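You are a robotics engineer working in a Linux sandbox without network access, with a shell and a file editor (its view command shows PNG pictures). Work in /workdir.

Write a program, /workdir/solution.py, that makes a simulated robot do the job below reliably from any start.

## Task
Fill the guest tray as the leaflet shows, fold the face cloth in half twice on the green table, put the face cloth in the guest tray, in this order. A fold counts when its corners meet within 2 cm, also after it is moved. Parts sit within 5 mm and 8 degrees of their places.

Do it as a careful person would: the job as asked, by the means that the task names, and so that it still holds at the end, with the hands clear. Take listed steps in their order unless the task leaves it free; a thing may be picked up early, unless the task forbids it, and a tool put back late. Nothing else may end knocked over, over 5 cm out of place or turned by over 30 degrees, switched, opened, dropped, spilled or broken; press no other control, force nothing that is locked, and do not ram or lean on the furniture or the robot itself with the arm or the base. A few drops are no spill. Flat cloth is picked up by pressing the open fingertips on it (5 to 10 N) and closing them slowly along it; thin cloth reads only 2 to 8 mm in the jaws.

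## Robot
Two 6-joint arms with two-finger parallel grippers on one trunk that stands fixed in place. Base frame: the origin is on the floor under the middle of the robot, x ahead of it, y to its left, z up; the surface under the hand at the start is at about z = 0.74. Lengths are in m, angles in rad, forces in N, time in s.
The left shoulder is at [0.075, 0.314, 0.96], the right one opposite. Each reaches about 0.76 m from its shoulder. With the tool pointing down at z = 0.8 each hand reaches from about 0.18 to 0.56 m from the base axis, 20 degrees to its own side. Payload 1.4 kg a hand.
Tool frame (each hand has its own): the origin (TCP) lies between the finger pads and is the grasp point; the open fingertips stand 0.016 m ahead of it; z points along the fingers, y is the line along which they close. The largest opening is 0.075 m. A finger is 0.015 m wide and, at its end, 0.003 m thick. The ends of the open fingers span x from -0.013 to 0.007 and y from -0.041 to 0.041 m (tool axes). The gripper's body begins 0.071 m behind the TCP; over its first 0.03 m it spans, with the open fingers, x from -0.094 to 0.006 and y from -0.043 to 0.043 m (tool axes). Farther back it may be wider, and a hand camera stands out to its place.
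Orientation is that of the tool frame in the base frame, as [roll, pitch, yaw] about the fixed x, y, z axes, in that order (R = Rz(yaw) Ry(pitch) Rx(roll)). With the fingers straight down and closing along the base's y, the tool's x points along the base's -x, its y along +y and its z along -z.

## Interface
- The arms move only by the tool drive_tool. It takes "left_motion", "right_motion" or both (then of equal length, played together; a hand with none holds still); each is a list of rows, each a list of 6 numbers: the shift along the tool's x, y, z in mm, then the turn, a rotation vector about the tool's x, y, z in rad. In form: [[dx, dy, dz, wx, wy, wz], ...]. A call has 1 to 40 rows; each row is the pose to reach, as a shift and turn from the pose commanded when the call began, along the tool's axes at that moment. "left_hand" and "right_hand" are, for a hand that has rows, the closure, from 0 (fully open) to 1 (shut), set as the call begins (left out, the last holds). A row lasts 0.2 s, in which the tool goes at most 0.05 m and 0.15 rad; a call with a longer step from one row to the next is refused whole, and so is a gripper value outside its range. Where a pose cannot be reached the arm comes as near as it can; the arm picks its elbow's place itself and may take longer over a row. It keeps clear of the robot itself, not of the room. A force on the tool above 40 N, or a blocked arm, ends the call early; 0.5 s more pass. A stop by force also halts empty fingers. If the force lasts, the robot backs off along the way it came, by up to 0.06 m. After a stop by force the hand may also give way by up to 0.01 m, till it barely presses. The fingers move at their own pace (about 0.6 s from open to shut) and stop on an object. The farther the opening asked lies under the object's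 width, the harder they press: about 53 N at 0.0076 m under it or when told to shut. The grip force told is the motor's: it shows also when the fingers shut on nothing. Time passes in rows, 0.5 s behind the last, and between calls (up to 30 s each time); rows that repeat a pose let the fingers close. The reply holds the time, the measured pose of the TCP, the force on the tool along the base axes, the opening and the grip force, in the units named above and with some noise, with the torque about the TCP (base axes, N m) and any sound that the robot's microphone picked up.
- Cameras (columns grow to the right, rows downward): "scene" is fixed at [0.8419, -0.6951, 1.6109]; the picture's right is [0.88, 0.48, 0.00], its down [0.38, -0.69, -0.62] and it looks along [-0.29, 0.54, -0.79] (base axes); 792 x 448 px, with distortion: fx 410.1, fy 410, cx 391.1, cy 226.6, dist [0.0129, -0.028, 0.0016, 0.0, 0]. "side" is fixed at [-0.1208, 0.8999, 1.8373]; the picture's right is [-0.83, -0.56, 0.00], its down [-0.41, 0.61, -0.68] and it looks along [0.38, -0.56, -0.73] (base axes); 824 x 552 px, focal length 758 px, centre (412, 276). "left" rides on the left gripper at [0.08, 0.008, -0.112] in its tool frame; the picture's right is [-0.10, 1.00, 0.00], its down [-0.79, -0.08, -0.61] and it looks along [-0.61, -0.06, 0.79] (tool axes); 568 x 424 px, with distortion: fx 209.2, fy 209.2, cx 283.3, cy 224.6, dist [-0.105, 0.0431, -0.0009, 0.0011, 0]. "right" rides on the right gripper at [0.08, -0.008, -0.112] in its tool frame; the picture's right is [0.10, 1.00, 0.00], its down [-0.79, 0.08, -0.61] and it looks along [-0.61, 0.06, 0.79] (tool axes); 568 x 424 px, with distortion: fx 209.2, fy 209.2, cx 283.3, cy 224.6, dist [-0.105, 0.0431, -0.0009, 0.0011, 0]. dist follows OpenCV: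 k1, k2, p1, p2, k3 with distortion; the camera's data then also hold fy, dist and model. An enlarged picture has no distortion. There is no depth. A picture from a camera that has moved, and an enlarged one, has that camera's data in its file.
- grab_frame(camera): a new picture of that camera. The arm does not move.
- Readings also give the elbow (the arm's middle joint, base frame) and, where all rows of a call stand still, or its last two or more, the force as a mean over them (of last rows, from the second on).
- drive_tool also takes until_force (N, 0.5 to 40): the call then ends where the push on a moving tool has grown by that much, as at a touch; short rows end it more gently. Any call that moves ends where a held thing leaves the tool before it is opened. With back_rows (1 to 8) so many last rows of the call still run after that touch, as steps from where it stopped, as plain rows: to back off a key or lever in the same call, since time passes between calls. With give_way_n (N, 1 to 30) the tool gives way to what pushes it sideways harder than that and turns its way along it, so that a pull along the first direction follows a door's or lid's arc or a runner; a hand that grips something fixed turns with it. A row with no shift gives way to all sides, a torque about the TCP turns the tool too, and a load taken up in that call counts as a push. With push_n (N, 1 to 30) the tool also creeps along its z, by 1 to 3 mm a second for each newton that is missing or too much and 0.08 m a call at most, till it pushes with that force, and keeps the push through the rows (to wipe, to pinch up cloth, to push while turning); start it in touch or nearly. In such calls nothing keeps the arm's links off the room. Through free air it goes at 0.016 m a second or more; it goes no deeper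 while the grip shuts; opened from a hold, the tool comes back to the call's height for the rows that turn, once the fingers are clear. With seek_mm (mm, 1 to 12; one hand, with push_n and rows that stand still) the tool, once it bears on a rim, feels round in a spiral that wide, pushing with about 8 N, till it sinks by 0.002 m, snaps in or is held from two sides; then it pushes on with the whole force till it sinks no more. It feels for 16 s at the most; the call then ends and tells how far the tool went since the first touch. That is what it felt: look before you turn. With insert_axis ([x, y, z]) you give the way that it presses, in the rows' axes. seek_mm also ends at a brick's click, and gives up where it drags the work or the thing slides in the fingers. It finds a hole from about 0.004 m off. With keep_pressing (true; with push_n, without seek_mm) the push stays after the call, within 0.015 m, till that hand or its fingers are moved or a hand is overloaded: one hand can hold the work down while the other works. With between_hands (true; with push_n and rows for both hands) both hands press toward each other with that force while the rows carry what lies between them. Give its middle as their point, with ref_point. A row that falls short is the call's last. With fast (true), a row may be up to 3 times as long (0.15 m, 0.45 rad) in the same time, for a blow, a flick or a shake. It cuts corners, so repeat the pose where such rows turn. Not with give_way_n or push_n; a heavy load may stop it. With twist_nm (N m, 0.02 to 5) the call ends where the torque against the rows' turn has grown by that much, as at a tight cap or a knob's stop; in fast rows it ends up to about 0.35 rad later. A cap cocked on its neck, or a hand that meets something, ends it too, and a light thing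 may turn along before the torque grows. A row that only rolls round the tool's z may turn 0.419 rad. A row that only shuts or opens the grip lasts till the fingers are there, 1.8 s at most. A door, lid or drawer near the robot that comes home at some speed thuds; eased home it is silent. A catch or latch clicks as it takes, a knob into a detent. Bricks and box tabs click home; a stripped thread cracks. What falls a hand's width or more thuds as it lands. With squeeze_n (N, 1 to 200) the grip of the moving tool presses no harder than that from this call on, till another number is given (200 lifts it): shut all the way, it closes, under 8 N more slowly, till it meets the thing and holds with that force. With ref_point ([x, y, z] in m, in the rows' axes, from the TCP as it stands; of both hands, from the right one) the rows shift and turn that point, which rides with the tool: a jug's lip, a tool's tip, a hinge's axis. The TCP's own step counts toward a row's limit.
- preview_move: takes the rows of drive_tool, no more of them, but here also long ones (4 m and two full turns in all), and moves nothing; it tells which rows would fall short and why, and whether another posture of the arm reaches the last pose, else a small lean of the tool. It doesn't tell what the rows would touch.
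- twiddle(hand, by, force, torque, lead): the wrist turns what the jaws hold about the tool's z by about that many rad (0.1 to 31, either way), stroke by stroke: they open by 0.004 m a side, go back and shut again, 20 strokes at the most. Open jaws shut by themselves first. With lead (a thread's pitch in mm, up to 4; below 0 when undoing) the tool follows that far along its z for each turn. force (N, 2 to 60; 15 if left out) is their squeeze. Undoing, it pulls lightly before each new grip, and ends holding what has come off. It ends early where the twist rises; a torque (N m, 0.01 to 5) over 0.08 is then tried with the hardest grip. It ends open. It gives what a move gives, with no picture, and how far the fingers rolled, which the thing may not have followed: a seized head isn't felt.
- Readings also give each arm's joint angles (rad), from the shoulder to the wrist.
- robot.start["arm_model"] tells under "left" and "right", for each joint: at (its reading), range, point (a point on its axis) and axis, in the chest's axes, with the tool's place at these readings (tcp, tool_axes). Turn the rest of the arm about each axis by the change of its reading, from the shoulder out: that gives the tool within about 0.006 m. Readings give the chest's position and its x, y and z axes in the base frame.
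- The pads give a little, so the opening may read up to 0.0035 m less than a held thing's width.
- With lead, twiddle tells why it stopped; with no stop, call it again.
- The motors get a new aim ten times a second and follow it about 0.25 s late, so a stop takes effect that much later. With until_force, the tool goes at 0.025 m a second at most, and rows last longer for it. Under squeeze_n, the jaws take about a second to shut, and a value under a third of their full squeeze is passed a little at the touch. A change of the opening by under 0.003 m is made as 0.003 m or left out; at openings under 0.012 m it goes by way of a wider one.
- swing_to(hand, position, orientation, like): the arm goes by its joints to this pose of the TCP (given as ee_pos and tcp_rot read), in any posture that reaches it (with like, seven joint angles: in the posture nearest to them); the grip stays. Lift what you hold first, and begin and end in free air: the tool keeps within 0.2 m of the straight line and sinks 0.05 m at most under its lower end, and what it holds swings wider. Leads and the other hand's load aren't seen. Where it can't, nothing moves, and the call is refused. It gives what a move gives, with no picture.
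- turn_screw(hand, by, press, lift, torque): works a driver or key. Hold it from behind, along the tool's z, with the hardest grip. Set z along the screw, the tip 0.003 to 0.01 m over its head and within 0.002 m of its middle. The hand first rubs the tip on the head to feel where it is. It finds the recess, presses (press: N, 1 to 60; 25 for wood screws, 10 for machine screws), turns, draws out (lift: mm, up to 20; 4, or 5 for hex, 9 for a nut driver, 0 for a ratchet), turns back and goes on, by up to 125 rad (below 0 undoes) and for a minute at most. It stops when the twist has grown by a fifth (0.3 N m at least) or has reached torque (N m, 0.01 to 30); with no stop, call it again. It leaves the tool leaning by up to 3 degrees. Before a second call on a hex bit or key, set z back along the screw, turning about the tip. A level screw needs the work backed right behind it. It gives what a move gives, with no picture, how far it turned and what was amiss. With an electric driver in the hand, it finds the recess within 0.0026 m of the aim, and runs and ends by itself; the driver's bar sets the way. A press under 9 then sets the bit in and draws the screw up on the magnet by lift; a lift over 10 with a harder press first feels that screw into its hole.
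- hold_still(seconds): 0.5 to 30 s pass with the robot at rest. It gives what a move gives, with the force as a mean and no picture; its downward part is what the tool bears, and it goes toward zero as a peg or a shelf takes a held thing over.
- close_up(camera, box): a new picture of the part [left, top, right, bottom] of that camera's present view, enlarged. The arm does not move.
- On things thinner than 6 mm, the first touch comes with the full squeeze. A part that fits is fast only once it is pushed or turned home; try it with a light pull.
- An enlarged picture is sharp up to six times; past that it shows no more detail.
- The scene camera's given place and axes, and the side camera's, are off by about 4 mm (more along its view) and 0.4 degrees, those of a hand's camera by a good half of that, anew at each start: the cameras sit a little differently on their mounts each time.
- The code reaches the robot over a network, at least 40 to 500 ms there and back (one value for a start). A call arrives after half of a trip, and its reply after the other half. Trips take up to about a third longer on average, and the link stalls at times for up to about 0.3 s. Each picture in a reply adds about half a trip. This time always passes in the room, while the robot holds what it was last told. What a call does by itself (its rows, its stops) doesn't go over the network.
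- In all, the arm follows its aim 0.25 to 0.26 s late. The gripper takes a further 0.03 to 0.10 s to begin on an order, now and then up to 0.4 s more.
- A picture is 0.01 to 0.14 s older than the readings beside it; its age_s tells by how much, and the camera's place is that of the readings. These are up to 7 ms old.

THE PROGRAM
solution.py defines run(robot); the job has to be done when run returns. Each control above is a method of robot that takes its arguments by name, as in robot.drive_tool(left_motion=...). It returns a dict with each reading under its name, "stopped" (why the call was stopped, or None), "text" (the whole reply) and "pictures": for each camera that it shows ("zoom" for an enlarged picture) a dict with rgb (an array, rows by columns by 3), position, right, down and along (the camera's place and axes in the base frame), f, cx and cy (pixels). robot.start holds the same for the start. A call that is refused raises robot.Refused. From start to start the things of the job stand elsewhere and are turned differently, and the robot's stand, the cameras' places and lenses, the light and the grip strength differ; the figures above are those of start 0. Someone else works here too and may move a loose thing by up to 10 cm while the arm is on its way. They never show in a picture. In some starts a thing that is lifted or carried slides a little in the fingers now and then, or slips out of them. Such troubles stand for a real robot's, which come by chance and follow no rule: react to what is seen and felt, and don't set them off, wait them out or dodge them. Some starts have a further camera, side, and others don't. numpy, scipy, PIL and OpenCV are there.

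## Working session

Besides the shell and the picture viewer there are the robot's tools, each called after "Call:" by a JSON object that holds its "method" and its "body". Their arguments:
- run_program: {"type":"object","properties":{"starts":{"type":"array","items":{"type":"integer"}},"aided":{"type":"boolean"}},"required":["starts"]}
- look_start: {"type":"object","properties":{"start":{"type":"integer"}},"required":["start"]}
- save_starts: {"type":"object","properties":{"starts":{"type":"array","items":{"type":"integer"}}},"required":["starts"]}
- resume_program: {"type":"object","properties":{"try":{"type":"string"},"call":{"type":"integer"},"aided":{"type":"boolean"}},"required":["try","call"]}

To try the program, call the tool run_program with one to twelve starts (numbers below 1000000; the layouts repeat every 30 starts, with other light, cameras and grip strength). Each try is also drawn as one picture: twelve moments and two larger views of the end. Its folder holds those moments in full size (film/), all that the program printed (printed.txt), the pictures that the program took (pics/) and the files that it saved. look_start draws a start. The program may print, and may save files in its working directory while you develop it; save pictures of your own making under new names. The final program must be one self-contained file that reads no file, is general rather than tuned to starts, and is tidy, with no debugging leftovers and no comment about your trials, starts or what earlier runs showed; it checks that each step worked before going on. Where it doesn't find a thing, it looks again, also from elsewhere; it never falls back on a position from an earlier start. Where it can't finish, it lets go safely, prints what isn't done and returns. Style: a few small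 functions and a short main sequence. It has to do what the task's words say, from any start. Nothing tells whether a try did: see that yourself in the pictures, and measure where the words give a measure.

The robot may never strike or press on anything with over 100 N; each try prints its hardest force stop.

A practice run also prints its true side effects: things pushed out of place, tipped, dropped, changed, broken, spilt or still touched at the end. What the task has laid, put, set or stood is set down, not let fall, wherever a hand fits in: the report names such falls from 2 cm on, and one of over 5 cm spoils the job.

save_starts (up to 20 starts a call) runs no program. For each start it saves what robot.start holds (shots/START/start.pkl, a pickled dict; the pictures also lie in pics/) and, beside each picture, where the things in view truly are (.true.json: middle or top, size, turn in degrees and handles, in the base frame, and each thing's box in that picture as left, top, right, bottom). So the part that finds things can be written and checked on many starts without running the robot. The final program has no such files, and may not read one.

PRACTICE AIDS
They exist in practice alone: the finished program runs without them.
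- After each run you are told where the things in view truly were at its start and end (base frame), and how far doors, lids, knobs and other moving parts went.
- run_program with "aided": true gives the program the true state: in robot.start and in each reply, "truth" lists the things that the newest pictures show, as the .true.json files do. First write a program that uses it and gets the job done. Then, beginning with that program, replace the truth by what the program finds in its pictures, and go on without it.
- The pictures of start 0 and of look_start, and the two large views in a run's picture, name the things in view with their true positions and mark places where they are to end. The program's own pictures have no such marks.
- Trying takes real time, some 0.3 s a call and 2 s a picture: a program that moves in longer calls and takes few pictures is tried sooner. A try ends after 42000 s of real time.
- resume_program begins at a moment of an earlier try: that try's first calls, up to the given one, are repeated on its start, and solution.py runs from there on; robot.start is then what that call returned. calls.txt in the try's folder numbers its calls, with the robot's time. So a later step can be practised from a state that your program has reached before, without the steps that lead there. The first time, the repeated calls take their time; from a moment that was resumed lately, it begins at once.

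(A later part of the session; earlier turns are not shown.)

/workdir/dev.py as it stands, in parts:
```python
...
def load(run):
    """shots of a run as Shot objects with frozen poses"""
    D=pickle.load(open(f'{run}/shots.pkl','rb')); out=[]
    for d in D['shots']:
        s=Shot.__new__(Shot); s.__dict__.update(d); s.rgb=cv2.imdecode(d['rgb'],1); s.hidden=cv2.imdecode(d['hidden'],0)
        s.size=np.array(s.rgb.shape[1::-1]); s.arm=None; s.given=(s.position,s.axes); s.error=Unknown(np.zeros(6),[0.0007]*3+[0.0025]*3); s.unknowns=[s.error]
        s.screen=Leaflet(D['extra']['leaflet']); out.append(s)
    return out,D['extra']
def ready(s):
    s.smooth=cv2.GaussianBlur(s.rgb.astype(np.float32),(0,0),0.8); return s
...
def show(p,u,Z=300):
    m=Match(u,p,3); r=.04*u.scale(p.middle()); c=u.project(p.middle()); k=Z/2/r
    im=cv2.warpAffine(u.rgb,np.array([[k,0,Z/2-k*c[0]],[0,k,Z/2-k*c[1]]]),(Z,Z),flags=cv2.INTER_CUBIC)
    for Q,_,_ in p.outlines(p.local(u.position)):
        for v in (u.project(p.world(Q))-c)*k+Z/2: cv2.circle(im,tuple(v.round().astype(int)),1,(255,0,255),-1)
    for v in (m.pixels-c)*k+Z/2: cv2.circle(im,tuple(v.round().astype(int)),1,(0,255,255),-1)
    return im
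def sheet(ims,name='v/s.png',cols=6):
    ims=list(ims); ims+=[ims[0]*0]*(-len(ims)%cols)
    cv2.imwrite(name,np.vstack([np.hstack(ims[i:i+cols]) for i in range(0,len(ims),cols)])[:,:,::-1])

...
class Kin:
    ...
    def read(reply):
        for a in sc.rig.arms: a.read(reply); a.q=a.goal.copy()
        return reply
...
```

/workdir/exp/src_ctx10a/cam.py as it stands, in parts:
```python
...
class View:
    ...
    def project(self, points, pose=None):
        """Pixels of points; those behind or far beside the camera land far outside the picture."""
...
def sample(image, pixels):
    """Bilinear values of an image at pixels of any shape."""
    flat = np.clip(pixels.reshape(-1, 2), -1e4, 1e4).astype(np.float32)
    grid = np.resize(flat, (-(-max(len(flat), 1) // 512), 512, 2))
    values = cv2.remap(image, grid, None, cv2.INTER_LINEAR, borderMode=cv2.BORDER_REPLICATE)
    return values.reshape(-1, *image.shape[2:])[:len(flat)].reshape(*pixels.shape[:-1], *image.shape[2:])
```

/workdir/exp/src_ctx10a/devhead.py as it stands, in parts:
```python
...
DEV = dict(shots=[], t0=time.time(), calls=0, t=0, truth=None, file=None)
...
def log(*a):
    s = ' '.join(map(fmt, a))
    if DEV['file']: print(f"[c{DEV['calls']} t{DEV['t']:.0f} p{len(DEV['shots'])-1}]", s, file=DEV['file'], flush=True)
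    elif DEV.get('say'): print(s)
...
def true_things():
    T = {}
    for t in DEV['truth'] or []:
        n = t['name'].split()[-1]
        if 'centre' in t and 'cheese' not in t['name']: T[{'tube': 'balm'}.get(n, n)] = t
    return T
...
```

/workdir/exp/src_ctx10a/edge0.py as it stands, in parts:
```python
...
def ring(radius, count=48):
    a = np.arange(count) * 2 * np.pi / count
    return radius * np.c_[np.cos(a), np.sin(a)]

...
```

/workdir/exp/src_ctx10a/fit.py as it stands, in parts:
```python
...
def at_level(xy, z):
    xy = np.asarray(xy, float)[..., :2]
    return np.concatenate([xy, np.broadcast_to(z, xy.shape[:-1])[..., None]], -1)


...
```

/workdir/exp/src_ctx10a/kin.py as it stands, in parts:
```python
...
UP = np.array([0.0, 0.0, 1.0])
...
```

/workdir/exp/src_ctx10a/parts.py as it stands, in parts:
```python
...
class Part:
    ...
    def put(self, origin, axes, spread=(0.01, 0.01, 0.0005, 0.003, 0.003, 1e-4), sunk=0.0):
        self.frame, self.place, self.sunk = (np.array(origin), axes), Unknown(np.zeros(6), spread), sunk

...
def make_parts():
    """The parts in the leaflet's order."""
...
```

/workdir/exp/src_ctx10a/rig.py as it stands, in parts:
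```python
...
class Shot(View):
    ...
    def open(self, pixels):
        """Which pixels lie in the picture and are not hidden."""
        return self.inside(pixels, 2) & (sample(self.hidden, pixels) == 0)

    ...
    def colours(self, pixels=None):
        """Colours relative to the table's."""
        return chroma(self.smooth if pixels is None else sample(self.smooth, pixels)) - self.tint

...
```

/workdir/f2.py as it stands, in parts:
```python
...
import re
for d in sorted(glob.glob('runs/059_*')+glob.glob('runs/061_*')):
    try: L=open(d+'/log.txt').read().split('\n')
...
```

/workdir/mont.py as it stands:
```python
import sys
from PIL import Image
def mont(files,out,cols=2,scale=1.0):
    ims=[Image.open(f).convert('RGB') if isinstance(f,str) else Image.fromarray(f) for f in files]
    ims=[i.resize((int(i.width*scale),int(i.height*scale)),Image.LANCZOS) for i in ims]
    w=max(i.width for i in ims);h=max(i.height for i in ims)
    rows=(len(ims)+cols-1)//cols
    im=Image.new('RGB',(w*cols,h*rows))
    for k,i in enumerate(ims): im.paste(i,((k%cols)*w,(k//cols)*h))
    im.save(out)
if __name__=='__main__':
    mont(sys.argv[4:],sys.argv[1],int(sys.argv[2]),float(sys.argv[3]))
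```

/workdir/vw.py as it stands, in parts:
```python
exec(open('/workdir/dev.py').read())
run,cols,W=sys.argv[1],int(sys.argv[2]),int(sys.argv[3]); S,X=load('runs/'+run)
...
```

```bash
cd /workdir; grep -E "\] (load|close|tray|TROUBLE|pick|stock|STOPPED)" runs/064_start17/log.txt | sed -E 's/ t[0-9]+ p/p/; s/([0-9]\.[0-9]{2})[0-9]* \[[^]]*\] true/\1/' | cut -c1-70 | tr '\n' ' ' | sed 's/, /,/g' | cut -c1-4200
```

```text
[c5p1] tray shares [0.5057,0.9743] [c62p20] tray 0.8282 [0.5159,-0.2264,4.7084] [c62p20] stock True [] [c62p20] pick dish left -2.4114 -2.265 [c64p21] close dish 0.95 [[4.6,5.7,-1.2],0] [c69p22] load dish 0.96 [[7.5,5.3,0.2],1] [c72p22] pick dish right -1.5578 -2.265 [c76p23] close dish 0.60 [[4.8,4.9,6.6],0] [c81p24] load dish 0.75 [[5.3,6.1,-0.5],1] [c81p24] tray 0.9424 [0.5157,-0.2268,4.7153] [c83p25] load dish 0.83 [[6.6,6.5,0.9],1] [c83p25] tray 0.9667 [0.5156,-0.2268,4.7144] [c90p26] load dish 0.85 [[6.4,7.0,0.6],1] [c90p26] tray 0.9298 [0.5158,-0.227,4.7134] [c97p27] load dish 0.83 [[7.0,7.1,1.0],1] [c97p27] tray 0.9558 [0.5153,-0.2271,4.7149] [c104p28] load dish 0.89 [[7.3,6.1,-1.4],2] [c104p28] tray 0.93 [0.5155,-0.2268,4.7137] [c110p29] load dish 0.88 [[7.6,7.7,-1.5],1] [c110p29] tray 0.8482 [0.5157,-0.2277,4.7122] [c116p30] load dish 0.89 [[7.1,7.6,-0.7],0] [c116p30] tray 0.9672 [0.5157,-0.227,4.7104] [c120p30] TROUBLE the dish does not go into its place [c137p37] tray 0.7947 [0.5156,-0.2269,4.7076] [c137p37] stock True [] [c139p38] load dish 0.90 [[10.6,6.5,-0.9],2] [c142p38] pick dish right -1.5578 -2.265 [c144p39] close dish 0.98 [[10.5,6.2,-2.1],0] [c150p40] load dish 0.74 [[5.8,9.1,-2.6],0] [c150p40] tray 0.9771 [0.517,-0.2284,4.7098] [c152p41] load dish 0.83 [[6.9,7.3,0.7],1] [c152p41] tray 0.984 [0.5154,-0.2277,4.711] [c159p42] tray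 0.8251 [0.5177,-0.2272,4.711] [c159p42] pick soap left -2.5756 -2.5731 [c162p43] close soap 0.95 [[5.3,4.9,-0.2],0] [c167p44] load soap 0.97 [[5.4,3.6,0.2],0] [c170p44] pick soap right -1.8232 -2.5731 [c173p45] close soap 0.95 [[8.3,7.6,0.1],0] [c178p46] load soap 0.70 [[5.0,8.1,-0.1],1] [c178p46] tray 1.0 [0.5182,-0.2281,4.7112] [c180p47] load soap 0.71 [[4.9,8.6,0.3],2] [c180p47] tray 0.9907 [0.5179,-0.228,4.7081] [c187p48] tray 0.9504 [0.5226,-0.2287,4.7058] [c187p48] pick pot right -1.355 -2.105 [c189p49] close pot 0.96 [[7.5,6.7,0.5],0] [c194p50] load pot 0.93 [[1.3,11.7,-1.5],1] [c194p50] tray 0.988 [0.5217,-0.2306,4.7034] [c196p51] load pot 0.92 [[3.3,11.6,-1.8],1] [c196p51] tray 0.9091 [0.5204,-0.2304,4.7041] [c203p52] load pot 0.96 [[3.9,10.8,-1.2],1] [c203p52] tray 0.8672 [0.5195,-0.2298,4.7063] [c210p53] tray 0.8059 [0.5238,-0.2304,4.7025] [c210p53] pick candle right -2.3735 -1.6886 [c212p54] close candle 0.84 [[-3.9,12.5,2.0],0] [c217p55] load candle 0.87 [[5.7,3.3,2.9],0] [c220p55] pick candle right -0.7511 -1.6886 [c222p56] close candle 0.99 [[9.0,6.6,0.2],0] [c229p56] TROUBLE test [c247p63] tray 0.8184 [0.5158,-0.227,4.7072] [c247p63] stock True [] [c247p63] pick candle right -0.5325 -1.5224 [c249p64] close candle 0.32 [[4.0,8.5,-5.3],90] [c249p64] TROUBLE the candle is not as it was [c265p71] tray 0.8274 [0.5158,-0.227,4.7078] [c265p71] stock True [] [c283p77] pick candle right -2.2858 -1.4732 [c285p78] close candle 0.82 [[8.5,7.1,-0.1],90] [c292p79] load candle 0.93 [[8.5,8.3,0.7],2] [c295p79] pick candle right -0.532 -1.5219 [c297p80] close candle 0.98 [[8.3,6.8,-0.4],0] [c305p81] load candle 0.94 [[-2.7,17.2,-0.1],1] [c305p81] tray 0.4066 [0.5161,-0.2345,4.6886] [c305p81] TROUBLE the tray is not where it was [c321p88] tray 0.8 [0.5157,-0.227,4.7079] [c321p88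] stock True [] [c323p89] load candle 0.94 [[-2.5,16.8,0.0],1] [c323p89] tray 0.3933 [0.5138,-0.2343,4.6913] [c323p89] TROUBLE the tray is not where it was [c339p96] tray 0.819 [0.5157,-0.227,4.7083] [c339p96] stock True [] [c341p97] load candle 0.92 [[-1.7,16.2,1.1],1] [c341p97] tray 0.3933 [0.514,-0.2335,4.6916] [c341p97] TROUBLE the tray is not where it was [c357p104] tray 0.8002 [0.5158,-0.227,4.7078] [c357p104] stock True [] [c359p105] load candle 0.96 [[-2.2,16.6,0.9],1] [c359p105] tray 0.4091 [0.5151,-0.2341,4.6917] [c359p105] TROUBLE the tray is not where it was [c375p112] tray 0.7938 [0.5158,-0.227,4.7078] [c375p112] stock True [] 
```

```bash
cd /workdir; cat > /tmp/a.py <<'E'
exec(open('/workdir/dev.py').read())
import re
ims=[]
for d in sorted(glob.glob('runs/06[1-4]_*')+glob.glob('runs/059_*')):
    if not os.path.exists(d+'/shots.pkl'): continue
    S=None
    for m in re.finditer(r'p(\d+)\] close (\w+) ([\d.]+) (\[.*?\]) true \[(\[.*?\]), (\d+)',open(d+'/log.txt').read()):
        if int(m[6])<5 and float(m[3])>.5 and (abs(eval(m[5])[2])>4.5 or abs(eval(m[4])[2])>4.5):
            S=S or load(d)[0]; u=ready(S[int(m[1])]); DEV['truth']=u.truth; p={p.name:p for p in make_parts()}[m[2]]
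            c=np.array(true_things()[m[2]]['centre'])-np.array(eval(m[5]))/1000; p.put(c-p.height/2*UP,np.eye(3)); ims.append(show(p,u,250)); print(d,m[1],m[2],m[3],m[4],m[5])
sheet(ims[:12])
E
python3 /tmp/a.py
```

```text
runs/064_start0 23 dish 0.6471 [-4.1052, -3.1123, -9.6478] [-0.4, -0.6, 9.6]
runs/064_start17 23 dish 0.6056 [0.1128, -2.7823, -6.5881] [4.8, 4.9, 6.6]
runs/064_start22 34 pot 0.9845 [-4.5958, -5.2962, 7.0084] [-1.5, 5.6, -7.0]
runs/064_start6 21 dish 0.9375 [-1.0915, 2.9169, 6.6513] [-6.3, 1.1, -6.9]
```

View /workdir/v/s.png

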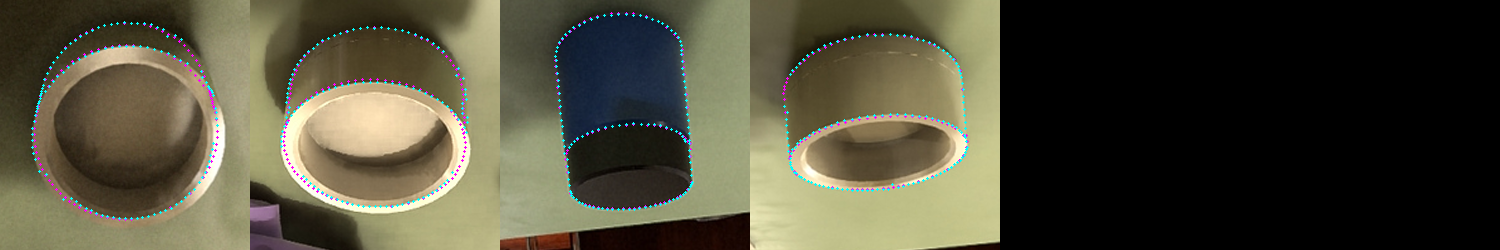

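```bash
cd /workdir; cat > /tmp/a.py <<'E'
exec(open('/workdir/dev.py').read())
for d,off in (('runs/064_start0',[1,1,0]),('runs/064_start17',[8,6,0])):
    u=ready(load(d)[0][23]); DEV['truth']=u.truth; p=make_parts()[0]; c=np.array(true_things()['dish']['centre'])-np.array(off)/1000
    px=u.project(c+at_level(ring(.0255,8),.011)); print(u.tint.round(2),np.c_[sample(u.smooth,px).round(),u.colours(px).round(2)].astype(float).round(2).tolist())
E
python3 /tmp/a.py; cat bench.py | head -30; sed -n '/^class Tray/,/^class Leaflet/p' src/things.py
```

```text
[ 0.02 -0.29  5.05] [[139.0, 119.0, 88.0, 0.13, 0.01, -0.22], [160.0, 139.0, 103.0, 0.12, 0.0, -0.08], [165.0, 144.0, 109.0, 0.12, 0.03, -0.04], [246.0, 241.0, 224.0, 0.0, 0.22, 0.46], [174.0, 153.0, 118.0, 0.11, 0.04, 0.02], [174.0, 154.0, 121.0, 0.1, 0.06, 0.03], [146.0, 125.0, 96.0, 0.13, 0.05, -0.18], [129.0, 110.0, 81.0, 0.14, 0.01, -0.3]]
[ 0.02 -0.35  5.15] [[254.0, 254.0, 239.0, -0.02, 0.29, 0.41], [222.0, 220.0, 180.0, -0.01, 0.15, 0.27], [233.0, 231.0, 191.0, -0.01, 0.16, 0.32], [255.0, 255.0, 221.0, -0.02, 0.21, 0.41], [233.0, 207.0, 165.0, 0.1, 0.13, 0.21], [233.0, 207.0, 167.0, 0.09, 0.14, 0.21], [217.0, 199.0, 158.0, 0.06, 0.12, 0.17], [253.0, 249.0, 211.0, -0.0, 0.19, 0.39]]
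# offline benchmark of part fitting on stored hand/scene shots
exec(open('/workdir/dev.py').read())
import glob,collections
def things(s):
    DEV['truth']=s.truth; return true_things()
def cases(runs,every=1):
    for run in runs:
        S,X=load(run)
        for i,s in enumerate(S):
            if i<19 or s.cam=='scene' or i%every: continue
            T=things(s); ready(s)
            for p in make_parts():
                t=T.get(p.name)
                if not t or t['tilt']>2: continue
                o=at_level(t['centre'],t['foot_top_z'][0]); p.put(o,np.eye(3))
                if np.linalg.norm(o-s.position)>.25 or s.sees(p.world(p.corners)).mean()<.45: continue
                if p.name=='dish' and np.linalg.norm(np.subtract(T.get('soap',dict(centre=[0,0,0]))['centre'],t['centre'])[:2])<.05: continue
                kind='table' if o[2]<.743 else 'seat' if o[2]<.7535 and Tray(X['tray']).covers(o) else 'held'
                yield run[5:],i,s,p,o,kind
if __name__=='__main__':
    R=collections.defaultdict(list); bad=[]; rng=np.random.default_rng(0)
    for run,i,s,p,o,kind in cases(sorted(sum([glob.glob('runs/'+a) for a in sys.argv[1:]],[]))):
        p.put(o,np.eye(3),(.004,.004,.003,.01,.01,1e-4),.012*(kind=='seat')); sh=fit_part(p,[s],.004); li=likeness(p,[s],p.pose()[0][None],UP)[0]
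        bad.append((sh,run,i,p.name,kind,show(p,s,190)))
        p.put(o+at_level(ring(.06,12)[rng.integers(12)],0),np.eye(3)); neg=fit_part(p,[s],.004)
        R[p.name,kind].append((sh,li,neg))
    for k,v in sorted(R.items()):
        v=np.array(v); print(k,len(v),'share',np.percentile(v[:,0],[0,5,25,50]).round(2),'like',np.percentile(v[:,1],[25,50]).round(2),'neg',np.percentile(v[:,2],[90,100]).round(2))
    bad.sort(key=first); ims=[]
    for b in bad[:16]: cv2.putText(b[-1],f'{b[1][9:]} {b[2]} {b[4]} {b[0]:.2f}',(2,12),0,.45,(255,255,255)); ims.append(b[-1])
class Tray(Slab):
    size, height, deck, floor, bay = np.array([0.216, 0.32]), 0.026, 0.018, 0.006, (0.0, -0.052)
    pockets = {"dish": (-0.06, 0.1, 0.029), "pot": (0.02, 0.124, 0.021),
               "candle": (0.074, 0.082, 0.0185), "balm": (0.008, 0.068, 0.009)}
    corners = np.concatenate([at_level(oblong(*size), 0.0), at_level(oblong(*size), height - 0.0004)])

    def __init__(self, place, filled=()):
        super().__init__(place)
        self.filled = filled

    def covers(self, points, margin=0.0):
        return box_distance(self.local(points)[..., :2], -self.size / 2, self.size / 2) < margin

    def rim(self, name):
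        x, y, radius = self.pockets[name]
        return at_level(ring(radius) + [x, y], self.deck)

    def outlines(self, eye):
        def sunk(inner, outer):
            return is_wood(outer) * ramp(outer[..., 2] - inner[..., 2], 0.03, 0.2) * ramp(inner[..., 0], 0.14, 0.24)
        return [(*silhouette(self.corners, eye, 0.006), lambda inner, outer: is_wood(inner) * is_table(outer)),
                *[(*along_loop(self.rim(name), 0.003), sunk) for name in self.pockets if name not in self.filled]]

    def clearance(self, points):
        """Distance to the rim and to the deck with the pockets."""
        p = self.local(points)
        x, y = self.size / 2
        mirrored = np.concatenate([np.abs(p[..., :2]), p[..., 2:]], -1)
        return np.minimum.reduce([box_distance(mirrored, (x - 0.008, -y, -1), (x, y, self.height)),
                                  box_distance(mirrored, (-x, y - 0.008, -1), (x, y, self.height)),
                                  box_distance(p, (-x, 0.048, -1), (x, y, self.deck))])


class Leaflet(Slab):
```

```bash
cd /workdir && wc -l src/* exp/*.py && cat src/rig.py
```

```text
     1 src/ORDER
    53 src/cam.py
   103 src/corners.py
    95 src/devhead.py
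    63 src/edge0.py
   147 src/fit.py
   166 src/fold.py
   188 src/handle.py
    82 src/kin.py
   130 src/outline.py
   152 src/parts.py
   367 src/rig.py
   205 src/scene.py
   147 src/spread.py
   340 src/stow.py
    58 src/survey.py
   134 src/things.py
    18 exp/b1.py
    36 exp/base.py
    50 exp/c1.py
    16 exp/c10.py
    13 exp/c11.py
    11 exp/c12.py
    13 exp/c13.py
    16 exp/c14.py
    20 exp/c2.py
    15 exp/c3.py
    13 exp/c4.py
    19 exp/c5.py
    23 exp/c6.py
    20 exp/c7.py
    22 exp/c8.py
    14 exp/c9.py
    56 exp/cal1.py
    38 exp/cal2.py
    43 exp/cal3.py
   102 exp/cl.py
    25 exp/cyc.py
     2 exp/d1.py
     3 exp/d2.py
     7 exp/d3.py
     9 exp/d4.py
     7 exp/d5.py
    12 exp/d6.py
     7 exp/d7.py
     2 exp/d8.py
    49 exp/det.py
    16 exp/e1.py
    21 exp/e2.py
     9 exp/e3.py
    23 exp/e4.py
    14 exp/e5.py
    25 exp/flip1.py
    77 exp/fold_old.py
    14 exp/h.py
    19 exp/m1.py
    23 exp/m2.py
   130 exp/parts_old.py
  3483 total


# ----------------------------------------------------------------- the robot

OPENING = 0.075
TIP = 0.016
BACKLASH = np.array([2.5, 0.5, 0.3, 0.5, 2.0, 1.2]) / 1000


class Trouble(Exception):
    """A step did not work."""


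class Slip(Trouble):
    """What was between the fingers has left them."""


class Unknown:
    """Numbers that are fitted to pictures, with a Gaussian prior."""

    def __init__(self, value, spread):
        self.value = np.array(value, float)
        self.prior = self.value.copy()
        self.spread = np.broadcast_to(spread, self.value.shape)


def spin(vector):
    return cv2.Rodrigues(np.array(vector, float))[0]


def ring(radius, count=48):
    angles = np.arange(count) * 2 * np.pi / count
    return radius * np.c_[np.cos(angles), np.sin(angles)]


def block(low, high, step=0.015):
    """Points that fill a box."""
    spans = [np.linspace(a, b, int(np.ceil(abs(b - a) / step)) + 1) for a, b in zip(low, high)]
    return np.stack(np.meshgrid(*spans, indexing="ij"), -1).reshape(-1, len(spans))


def rod(a, b, radius):
    """Points on a cylinder from a to b."""
    across = np.linalg.svd(np.subtract(b, a)[None])[2][1:]
    return (np.linspace(a, b, 5)[:, None] + ring(radius, 8) @ across).reshape(-1, 3)


def plate(*sections):
    """Points on a finger from its sections (z, least x, inner y, outer y)."""
    cuts = np.concatenate([np.linspace(a, b, 4) for a, b in zip(sections, sections[1:])])
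    return np.concatenate([block((x, inner, z), (0.006, outer, z)) for z, x, inner, outer in cuts])


FINGER = [plate((TIP, -0.005, 0, 0.003), (-0.012, -0.031, 0.001, 0.007)),
          plate((-0.012, -0.031, 0.001, 0.007), (-0.037, -0.054, 0.002, 0.016)),
          plate((-0.037, -0.054, 0.002, 0.016), (-0.053, -0.096, 0.004, 0.022), (-0.085, -0.096, 0.005, 0.029))]
HAND = [block((-0.096, -0.046, -0.102), (0.006, 0.046, -0.066), 0.025),
        rod((-0.044, 0, -0.1), (-0.044, 0, -0.17), 0.032),
        block((-0.02, -0.014, -0.13), (0.08, 0.014, -0.118), 0.03),
        block((-0.012, -0.018, -0.012), (0.012, 0.018, 0.012)) @ turn(1, 0.66) + [0.0875, 0, -0.123]]


def hand_solids(position, axes, gap):
    """The fingers, the gripper's body and, last, its camera, as convex clouds of points."""
    fingers = [(piece + [0, gap / 2, 0]) * [1, s, 1] for piece in FINGER for s in (1, -1)]
    return [points @ axes.T + position for points in fingers + HAND]


HULL = np.concatenate(hand_solids(0, np.eye(3), 0.05))
HULL = HULL[ConvexHull(HULL).vertices]
TRUNK = [block((-0.08, -0.42, 0.81), (0.13, 0.42, 0.88), 0.08), rod((0, 0, 0.88), (0, 0, 1.7), 0.04)]


class Arm:
    """An arm's readings, its command, and the calibration that gives its true pose."""

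    def __init__(self, side, start):
        self.side = side
        self.base = np.array([BASE_X, SIDES[side] * BASE_Y, SHOULDER_Z])
        self.limits = np.delete(start["arm_model"][side]["range"], 2, 0) + [0.03, -0.03]
        self.limits[2, 0] = FOREARM_BEND + 0.12
        self.offsets = Unknown([0, 0.012, 0, 0, 0, 0], [0.015, 0.015, 0.015, 0.07, 0.03, 0.05])
        self.stand = Unknown([0, 0, 0, 0, -0.015], [0.015, 0.005, 0.005, 0.01, 0.01])
        self.mount = Unknown(np.zeros(6), [0.003] * 3 + [0.004] * 3)
        self.way, self.trim = np.ones(6), np.zeros(6)
        self.read(start)
        self.goal = self.q.copy()
        self.sent = self.parked = self.parked_bulk = self.load = self.hold = None

    def read(self, reply):
        self.reading = np.delete(reply[self.side + "_joint angles"], 2)
        self.q = self.reading - BACKLASH * self.way
        self.gap = reply[self.side + "_finger_gap"]

    def bend(self, q):
        """How far the joints truly are from their readings."""
        pitch = q[1] + q[2] + q[3]
        return self.offsets.value + [0, 0, 0, 0.012 * np.sin(pitch), 0.0075 * (q[4] - np.pi / 2) * np.cos(pitch), 0]

    def pose(self, q=None):
        """True TCP position and tool axes."""
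        q = self.q if q is None else q
        position, axes = forward(self.side, q + self.bend(q))
        tilt = spin([*self.stand.value[3:], 0])
        return tilt @ (position - self.base) + self.base + self.stand.value[:3], tilt @ axes

    def aim(self):
        return self.pose(self.goal)

    def solve(self, position, axes, margin=0.0):
        """Joint readings that put the tool truly at the pose, or None."""
        tilt = spin([*self.stand.value[3:], 0])
        q = inverse(self.side, (position - self.base - self.stand.value[:3]) @ tilt + self.base, tilt.T @ axes)
        if q is not None:
            q = q - self.bend(q - self.bend(q))
            if np.all(q > self.limits[:, 0] + margin) and np.all(q < self.limits[:, 1] - margin):
                return q
        return None

    def bearing(self, point):
        return np.arctan2(point[1] - self.base[1], point[0] - self.base[0])

    def distance(self, point):
        return np.hypot(point[1] - self.base[1], point[0] - self.base[0])

    def solids(self, q=None, gap=None):
        """The links and the hand as convex clouds of points."""
        q = self.q if q is None else q
        out = turn(2, -SIDES[self.side] * q[0])[:, 0]
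        pitches = np.cumsum(q[1:4]) - [0, FOREARM_BEND, 0]
        links = np.outer(np.sin(pitches), out) + np.outer(np.cos(pitches), UP)
        shoulder = self.base + SHOULDER_OUT * out
        elbow, wrist, knuckle = shoulder + np.cumsum(links * [[UPPER_ARM], [FOREARM], [WRIST]], 0)
        over, ahead = (np.sin(a) * UP - np.cos(a) * out for a in pitches[1:])
        return [rod(shoulder - 0.05 * links[0], elbow + 0.05 * links[0], 0.05),
                rod(elbow + 0.03 * over - 0.04 * links[1], wrist + 0.035 * links[1], 0.055),
                rod(knuckle - 0.04 * ahead, knuckle + 0.1 * ahead, 0.043),
                *hand_solids(*self.pose(q), self.gap if gap is None else gap)]

    def leeway(self, q):
        """How much nearer to its trunk the robot would let the hand come."""
        position, axes = forward(self.side, q)
        return box_distance(HULL @ axes.T + position, *TRUNK[0][[0, -1]]).min() - 0.036

    def bulk(self, q):
        return cKDTree(np.concatenate(self.solids(q)))

    def lead(self):
        """What the command must be ahead of the goal for the joints to overcome their friction."""
        reach = self.distance(forward(self.side, self.goal)[0])
        up = np.array([5.5, 7 + 32 * reach, 15, 14.5, 13.5, 13]) / 1000
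        down = np.array([5.5, max(75 * reach - 4.5, 12), 21, 15.5, 14, 13]) / 1000
        return np.where(self.way > 0, up, -down) + self.way * BACKLASH + self.trim

    def command(self, goal):
        """Take the next goal; the joint command that brings the arm there."""
        step = goal - self.goal
        back = step * self.way < -0.0005
        self.way[back] *= -1
        self.trim[back] = 0
        self.goal = goal.copy()
        return goal + self.lead()

    def nudge(self, step):
        """Aim the resting joints a small step on, with the lead that they were found to need."""
        back, on = step * self.way < 0, step * self.way > 0
        self.trim += self.goal - self.q
        self.trim[on] = (np.maximum(self.trim * self.way, -0.003) * self.way)[on]
        self.way[back] *= -1
        self.trim[back] = -0.002 * self.way[back]
        self.goal = self.q + step


class Rig:
    """Moves the arms along joint paths, and takes pictures."""

    def __init__(self, robot):
        self.robot = robot
        self.arms = self.left, self.right = [Arm(side, robot.start) for side in SIDES]
        self.scene_error = Unknown(np.zeros(6), [0.004, 0.004, 0.008] + [0.007] * 3)
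        self.tints, self.screen = {}, None
        self.lenses = {camera: View(robot.start["pictures"][camera]) for camera in ("scene", *SIDES)}
        for arm in self.arms:
            position, axes = forward(arm.side, np.delete(robot.start["arm_model"][arm.side]["at"], 2))
            lens = self.lenses[arm.side]
            arm.eye = (lens.position - position) @ axes, axes.T @ lens.axes
            self.take_over(arm)

    def read(self, reply):
        for arm in self.arms:
            arm.read(reply)
        return reply

    def take_over(self, arm):
        """Command the pose where the arm is, so that the commanded pose is known."""
        arm.sent = forward(arm.side, arm.reading)
        try:
            self.read(self.robot.swing_to(hand=arm.side, position=arm.sent[0].tolist(),
                                          orientation=Rotation.from_matrix(arm.sent[1]).as_euler("xyz").tolist(),
                                          like=np.insert(arm.reading, 2, 0).tolist()))
        except self.robot.Refused as why:
            log("take_over refused", why)
        arm.goal, arm.trim = arm.q.copy(), np.zeros(6)

    def play(self, paths, gaps=None, squeeze=None):
        """Run equally long joint paths, and set the finger gaps as they begin."""
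        poses = {arm: [arm.sent] + [forward(arm.side, arm.command(q)) for q in path] for arm, path in paths.items()}
        poses = spaced(poses, 0.048, 0.145)
        for first in range(0, len(next(iter(poses.values()))), 40):
            call = {arm.side + "_hand": float(np.clip(1 - gap / OPENING, 0, 1)) for arm, gap in (gaps or {}).items()}
            call.update({"squeeze_n": squeeze} if squeeze else {})
            for arm in paths:
                origin, axes = arm.sent
                batch = poses[arm][first:first + 40]
                call[arm.side + "_motion"] = [
                    np.r_[(p - origin) @ axes * 1000, Rotation.from_matrix(axes.T @ r).as_rotvec()].tolist()
                    for p, r in batch]
                arm.sent = batch[-1]
            reply = self.read(self.robot.drive_tool(**call))
            if reply["stopped"] or "short" in reply["text"]:
                log("STOPPED", reply["stopped"], [t for t in reply["text"].split("\n") if "short" in t])
                miss = max(np.linalg.norm((arm.pose()[0] - arm.aim()[0])[:2]) for arm in paths)
                for arm in self.arms:
                    self.take_over(arm)
                if "left the tool" in str(reply["stopped"]):
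                    raise Slip("the load has slipped")
                if reply["stopped"] or miss > 0.02:
                    raise Trouble("the move was cut short")
                return

    def follow(self, waypoints, speed=0.15, **grip):
        """Move tools in straight lines through equally many true poses."""
        poses = spaced({arm: [arm.aim(), *way] for arm, way in waypoints.items()}, speed / 5, min(speed, 0.11))
        paths = {arm: [arm.solve(*pose) for pose in way] for arm, way in poses.items()}
        if any(q is None for path in paths.values() for q in path):
            raise Trouble("a pose is out of reach")
        self.play(paths, **grip)

    def swing(self, goals, **grip):
        """Move arms evenly by their joints."""
        count = 1 + int(max(np.abs(q - arm.goal).max() for arm, q in goals.items()) / 0.1)
        self.play({arm: np.linspace(arm.goal, q, count + 1)[1:] for arm, q in goals.items()}, **grip)

    def grip(self, gaps, squeeze=None, rows=3):
        self.play({arm: [arm.goal] * rows for arm in gaps}, gaps, squeeze)

    def rest(self, seconds=0.5):
        self.read(self.robot.hold_still(seconds=seconds))

    def settle(self, arm, position, within, joints=range(5), weights=(1, 1, 1), rounds=3):
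        """Work off what friction has left between the TCP and a position, with as few joints as will do."""
        for _ in range(rounds):
            miss = (position - arm.pose()[0]) * weights
            log("miss", miss * 1000)
            if np.linalg.norm(miss) < within:
                break
            if np.abs(arm.goal - arm.q).max() > 0.025:
                self.follow({arm: [(arm.aim()[0] + 0.8 * miss, arm.aim()[1])] * 3})
                continue
            levers = jacobian(arm.side, arm.q)[:3] * np.c_[list(weights)]
            options = []
            for chosen in map(list, itertools.chain(*[itertools.combinations(joints, count) for count in (1, 2, 3)])):
                step = np.zeros(6)
                step[chosen] = np.clip(np.linalg.lstsq(levers[:, chosen], miss, rcond=0.05)[0], -0.04, 0.04)
                cost = np.sum((miss - levers @ step) ** 2) + np.sum((0.002 * levers[:, chosen]) ** 2) + 0.03 ** 2 * step @ step
                options.append((cost, step))
            step = min(options, key=lambda option: option[0])[1]
            before, way = arm.q.copy(), arm.way.copy()
            arm.nudge(step)
            self.play({arm: [arm.goal] * 3})
            log("nudge", (step * 1000).round(1), ((arm.q - before) * 1000).round(1), way * arm.way, (arm.trim * arm.way * 1000).round(1))

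    def other(self, arm):
        return self.left if arm is self.right else self.right

    def clearance(self, arm, points, neighbour=None):
        """Distance from points of one arm to the trunk, its own base and the other arm, parked unless given."""
        return np.minimum.reduce([box_distance(points, *TRUNK[0][[0, -1]]) - 0.012,
                                  box_distance(points - arm.base, (0, 0, -0.1), (0, 0, 0)) - 0.085,
                                  (neighbour or self.other(arm).parked_bulk).query(points, distance_upper_bound=0.07)[0] - 0.025])

    def look(self, arm=None, around=None):
        """A picture from a hand's camera or the scene camera, enlarged to show the given points."""
        camera = arm.side if arm else "scene"
        lens = self.lenses[camera]
        box = None
        if around is not None:
            pixels = lens.project(around, eye_pose(arm, arm.q) if arm else None)
            middle, half = (pixels.max(0) + pixels.min(0)) / 2, np.ptp(pixels, axis=0) / 2
            half = lens.size * max(*(half / lens.size), 1 / 12)
            if half[0] < 0.45 * lens.size[0]:
                middle = np.clip(middle, half, lens.size - half)
                box = np.r_[middle - half, middle + half].round().astype(int).tolist()
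        if box:
            picture = self.robot.close_up(camera=camera, box=box)["pictures"]["zoom"]
        else:
            picture = self.robot.grab_frame(camera=camera)["pictures"][camera]
        return Shot(picture, self, arm)


def spaced(poses, step, angle):
    """Poses after the first, with more in between, so that no tool goes farther than step or turns more than angle."""
    result = {arm: [] for arm in poses}
    for i in range(len(next(iter(poses.values()))) - 1):
        legs = {arm: (way[i + 1][0] - way[i][0], Rotation.from_matrix(way[i + 1][1] @ way[i][1].T).as_rotvec())
                for arm, way in poses.items()}
        count = 1 + int(max(max(np.linalg.norm(d) / step, np.linalg.norm(w) / angle) for d, w in legs.values()))
        for arm, (d, w) in legs.items():
            position, axes = poses[arm][i]
            result[arm] += [(position + d * t, spin(w * t) @ axes) for t in np.arange(1, count + 1) / count]
    return result


def nudged(position, axes, error):
    return position + axes @ error[:3], axes @ spin(error[3:])


def eye_pose(arm, q):
    position, axes = arm.pose(q)
    return nudged(position + axes @ arm.eye[0], axes @ arm.eye[1], arm.mount.value)


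class Shot(View):
    """A picture whose camera pose follows the calibration, with what the robot hides marked."""

    def __init__(self, picture, rig, arm):
        super().__init__(picture)
        self.arm, self.q = arm, arm.q.copy() if arm else None
        self.given, self.screen = (self.position, self.axes), rig.screen
        self.error = Unknown(np.zeros(6), [0.0007] * 3 + [0.0025] * 3) if arm else rig.scene_error
        self.unknowns = [self.error] + ([arm.offsets, arm.stand, arm.mount] if arm else [])
        self.position, self.axes = self.pose()
        self.smooth = cv2.GaussianBlur(self.rgb.astype(np.float32), (0, 0), 0.8)
        self.hidden = np.zeros(self.rgb.shape[:2], np.uint8)
        for solid in TRUNK + [s for other in rig.arms for s in (other.solids()[3:-2] if other is arm else other.solids())]:
            self.hide(solid)
        self.tint = rig.tints[arm] = table_tint(self, rig.tints.get(arm))
        keep(self)

    def pose(self):
        return nudged(*(eye_pose(self.arm, self.q) if self.arm else self.given), self.error.value)

    def hide(self, solid, margin=0.001):
        solid = solid[(solid - self.position) @ self.axes[:, 2] > 0.02]
        if len(solid) > 2:
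            hull = cv2.convexHull(np.clip(self.project(solid), -2e4, 2e4).astype(np.int32))
            cv2.fillConvexPoly(self.hidden, hull, 255)
            cv2.polylines(self.hidden, [hull], True, 255, int(3 + 2 * margin * self.scale(solid).mean()))

    def open(self, pixels):
        """Which pixels lie in the picture and are not hidden."""
        return self.inside(pixels, 2) & (sample(self.hidden, pixels) == 0)

    def sees(self, points):
        """Which points are hidden neither by the robot nor by the leaflet."""
        ways = self.position - points
        ways = ways * np.minimum(1, 0.27 / np.maximum(ways[..., 2:], 1e-3))
        blocked = [self.screen.clearance(points + share * ways) < 0.01 for share in np.linspace(0.05, 1, 12)]
        return self.open(self.project(points)) & ~np.any(blocked, 0)

    def colours(self, pixels=None):
        """Colours relative to the table's."""
        return chroma(self.smooth if pixels is None else sample(self.smooth, pixels)) - self.tint

    def painted(self, paint):
        """How well each pixel suits a colour."""
        return paint(self.colours()).astype(np.float32)
```

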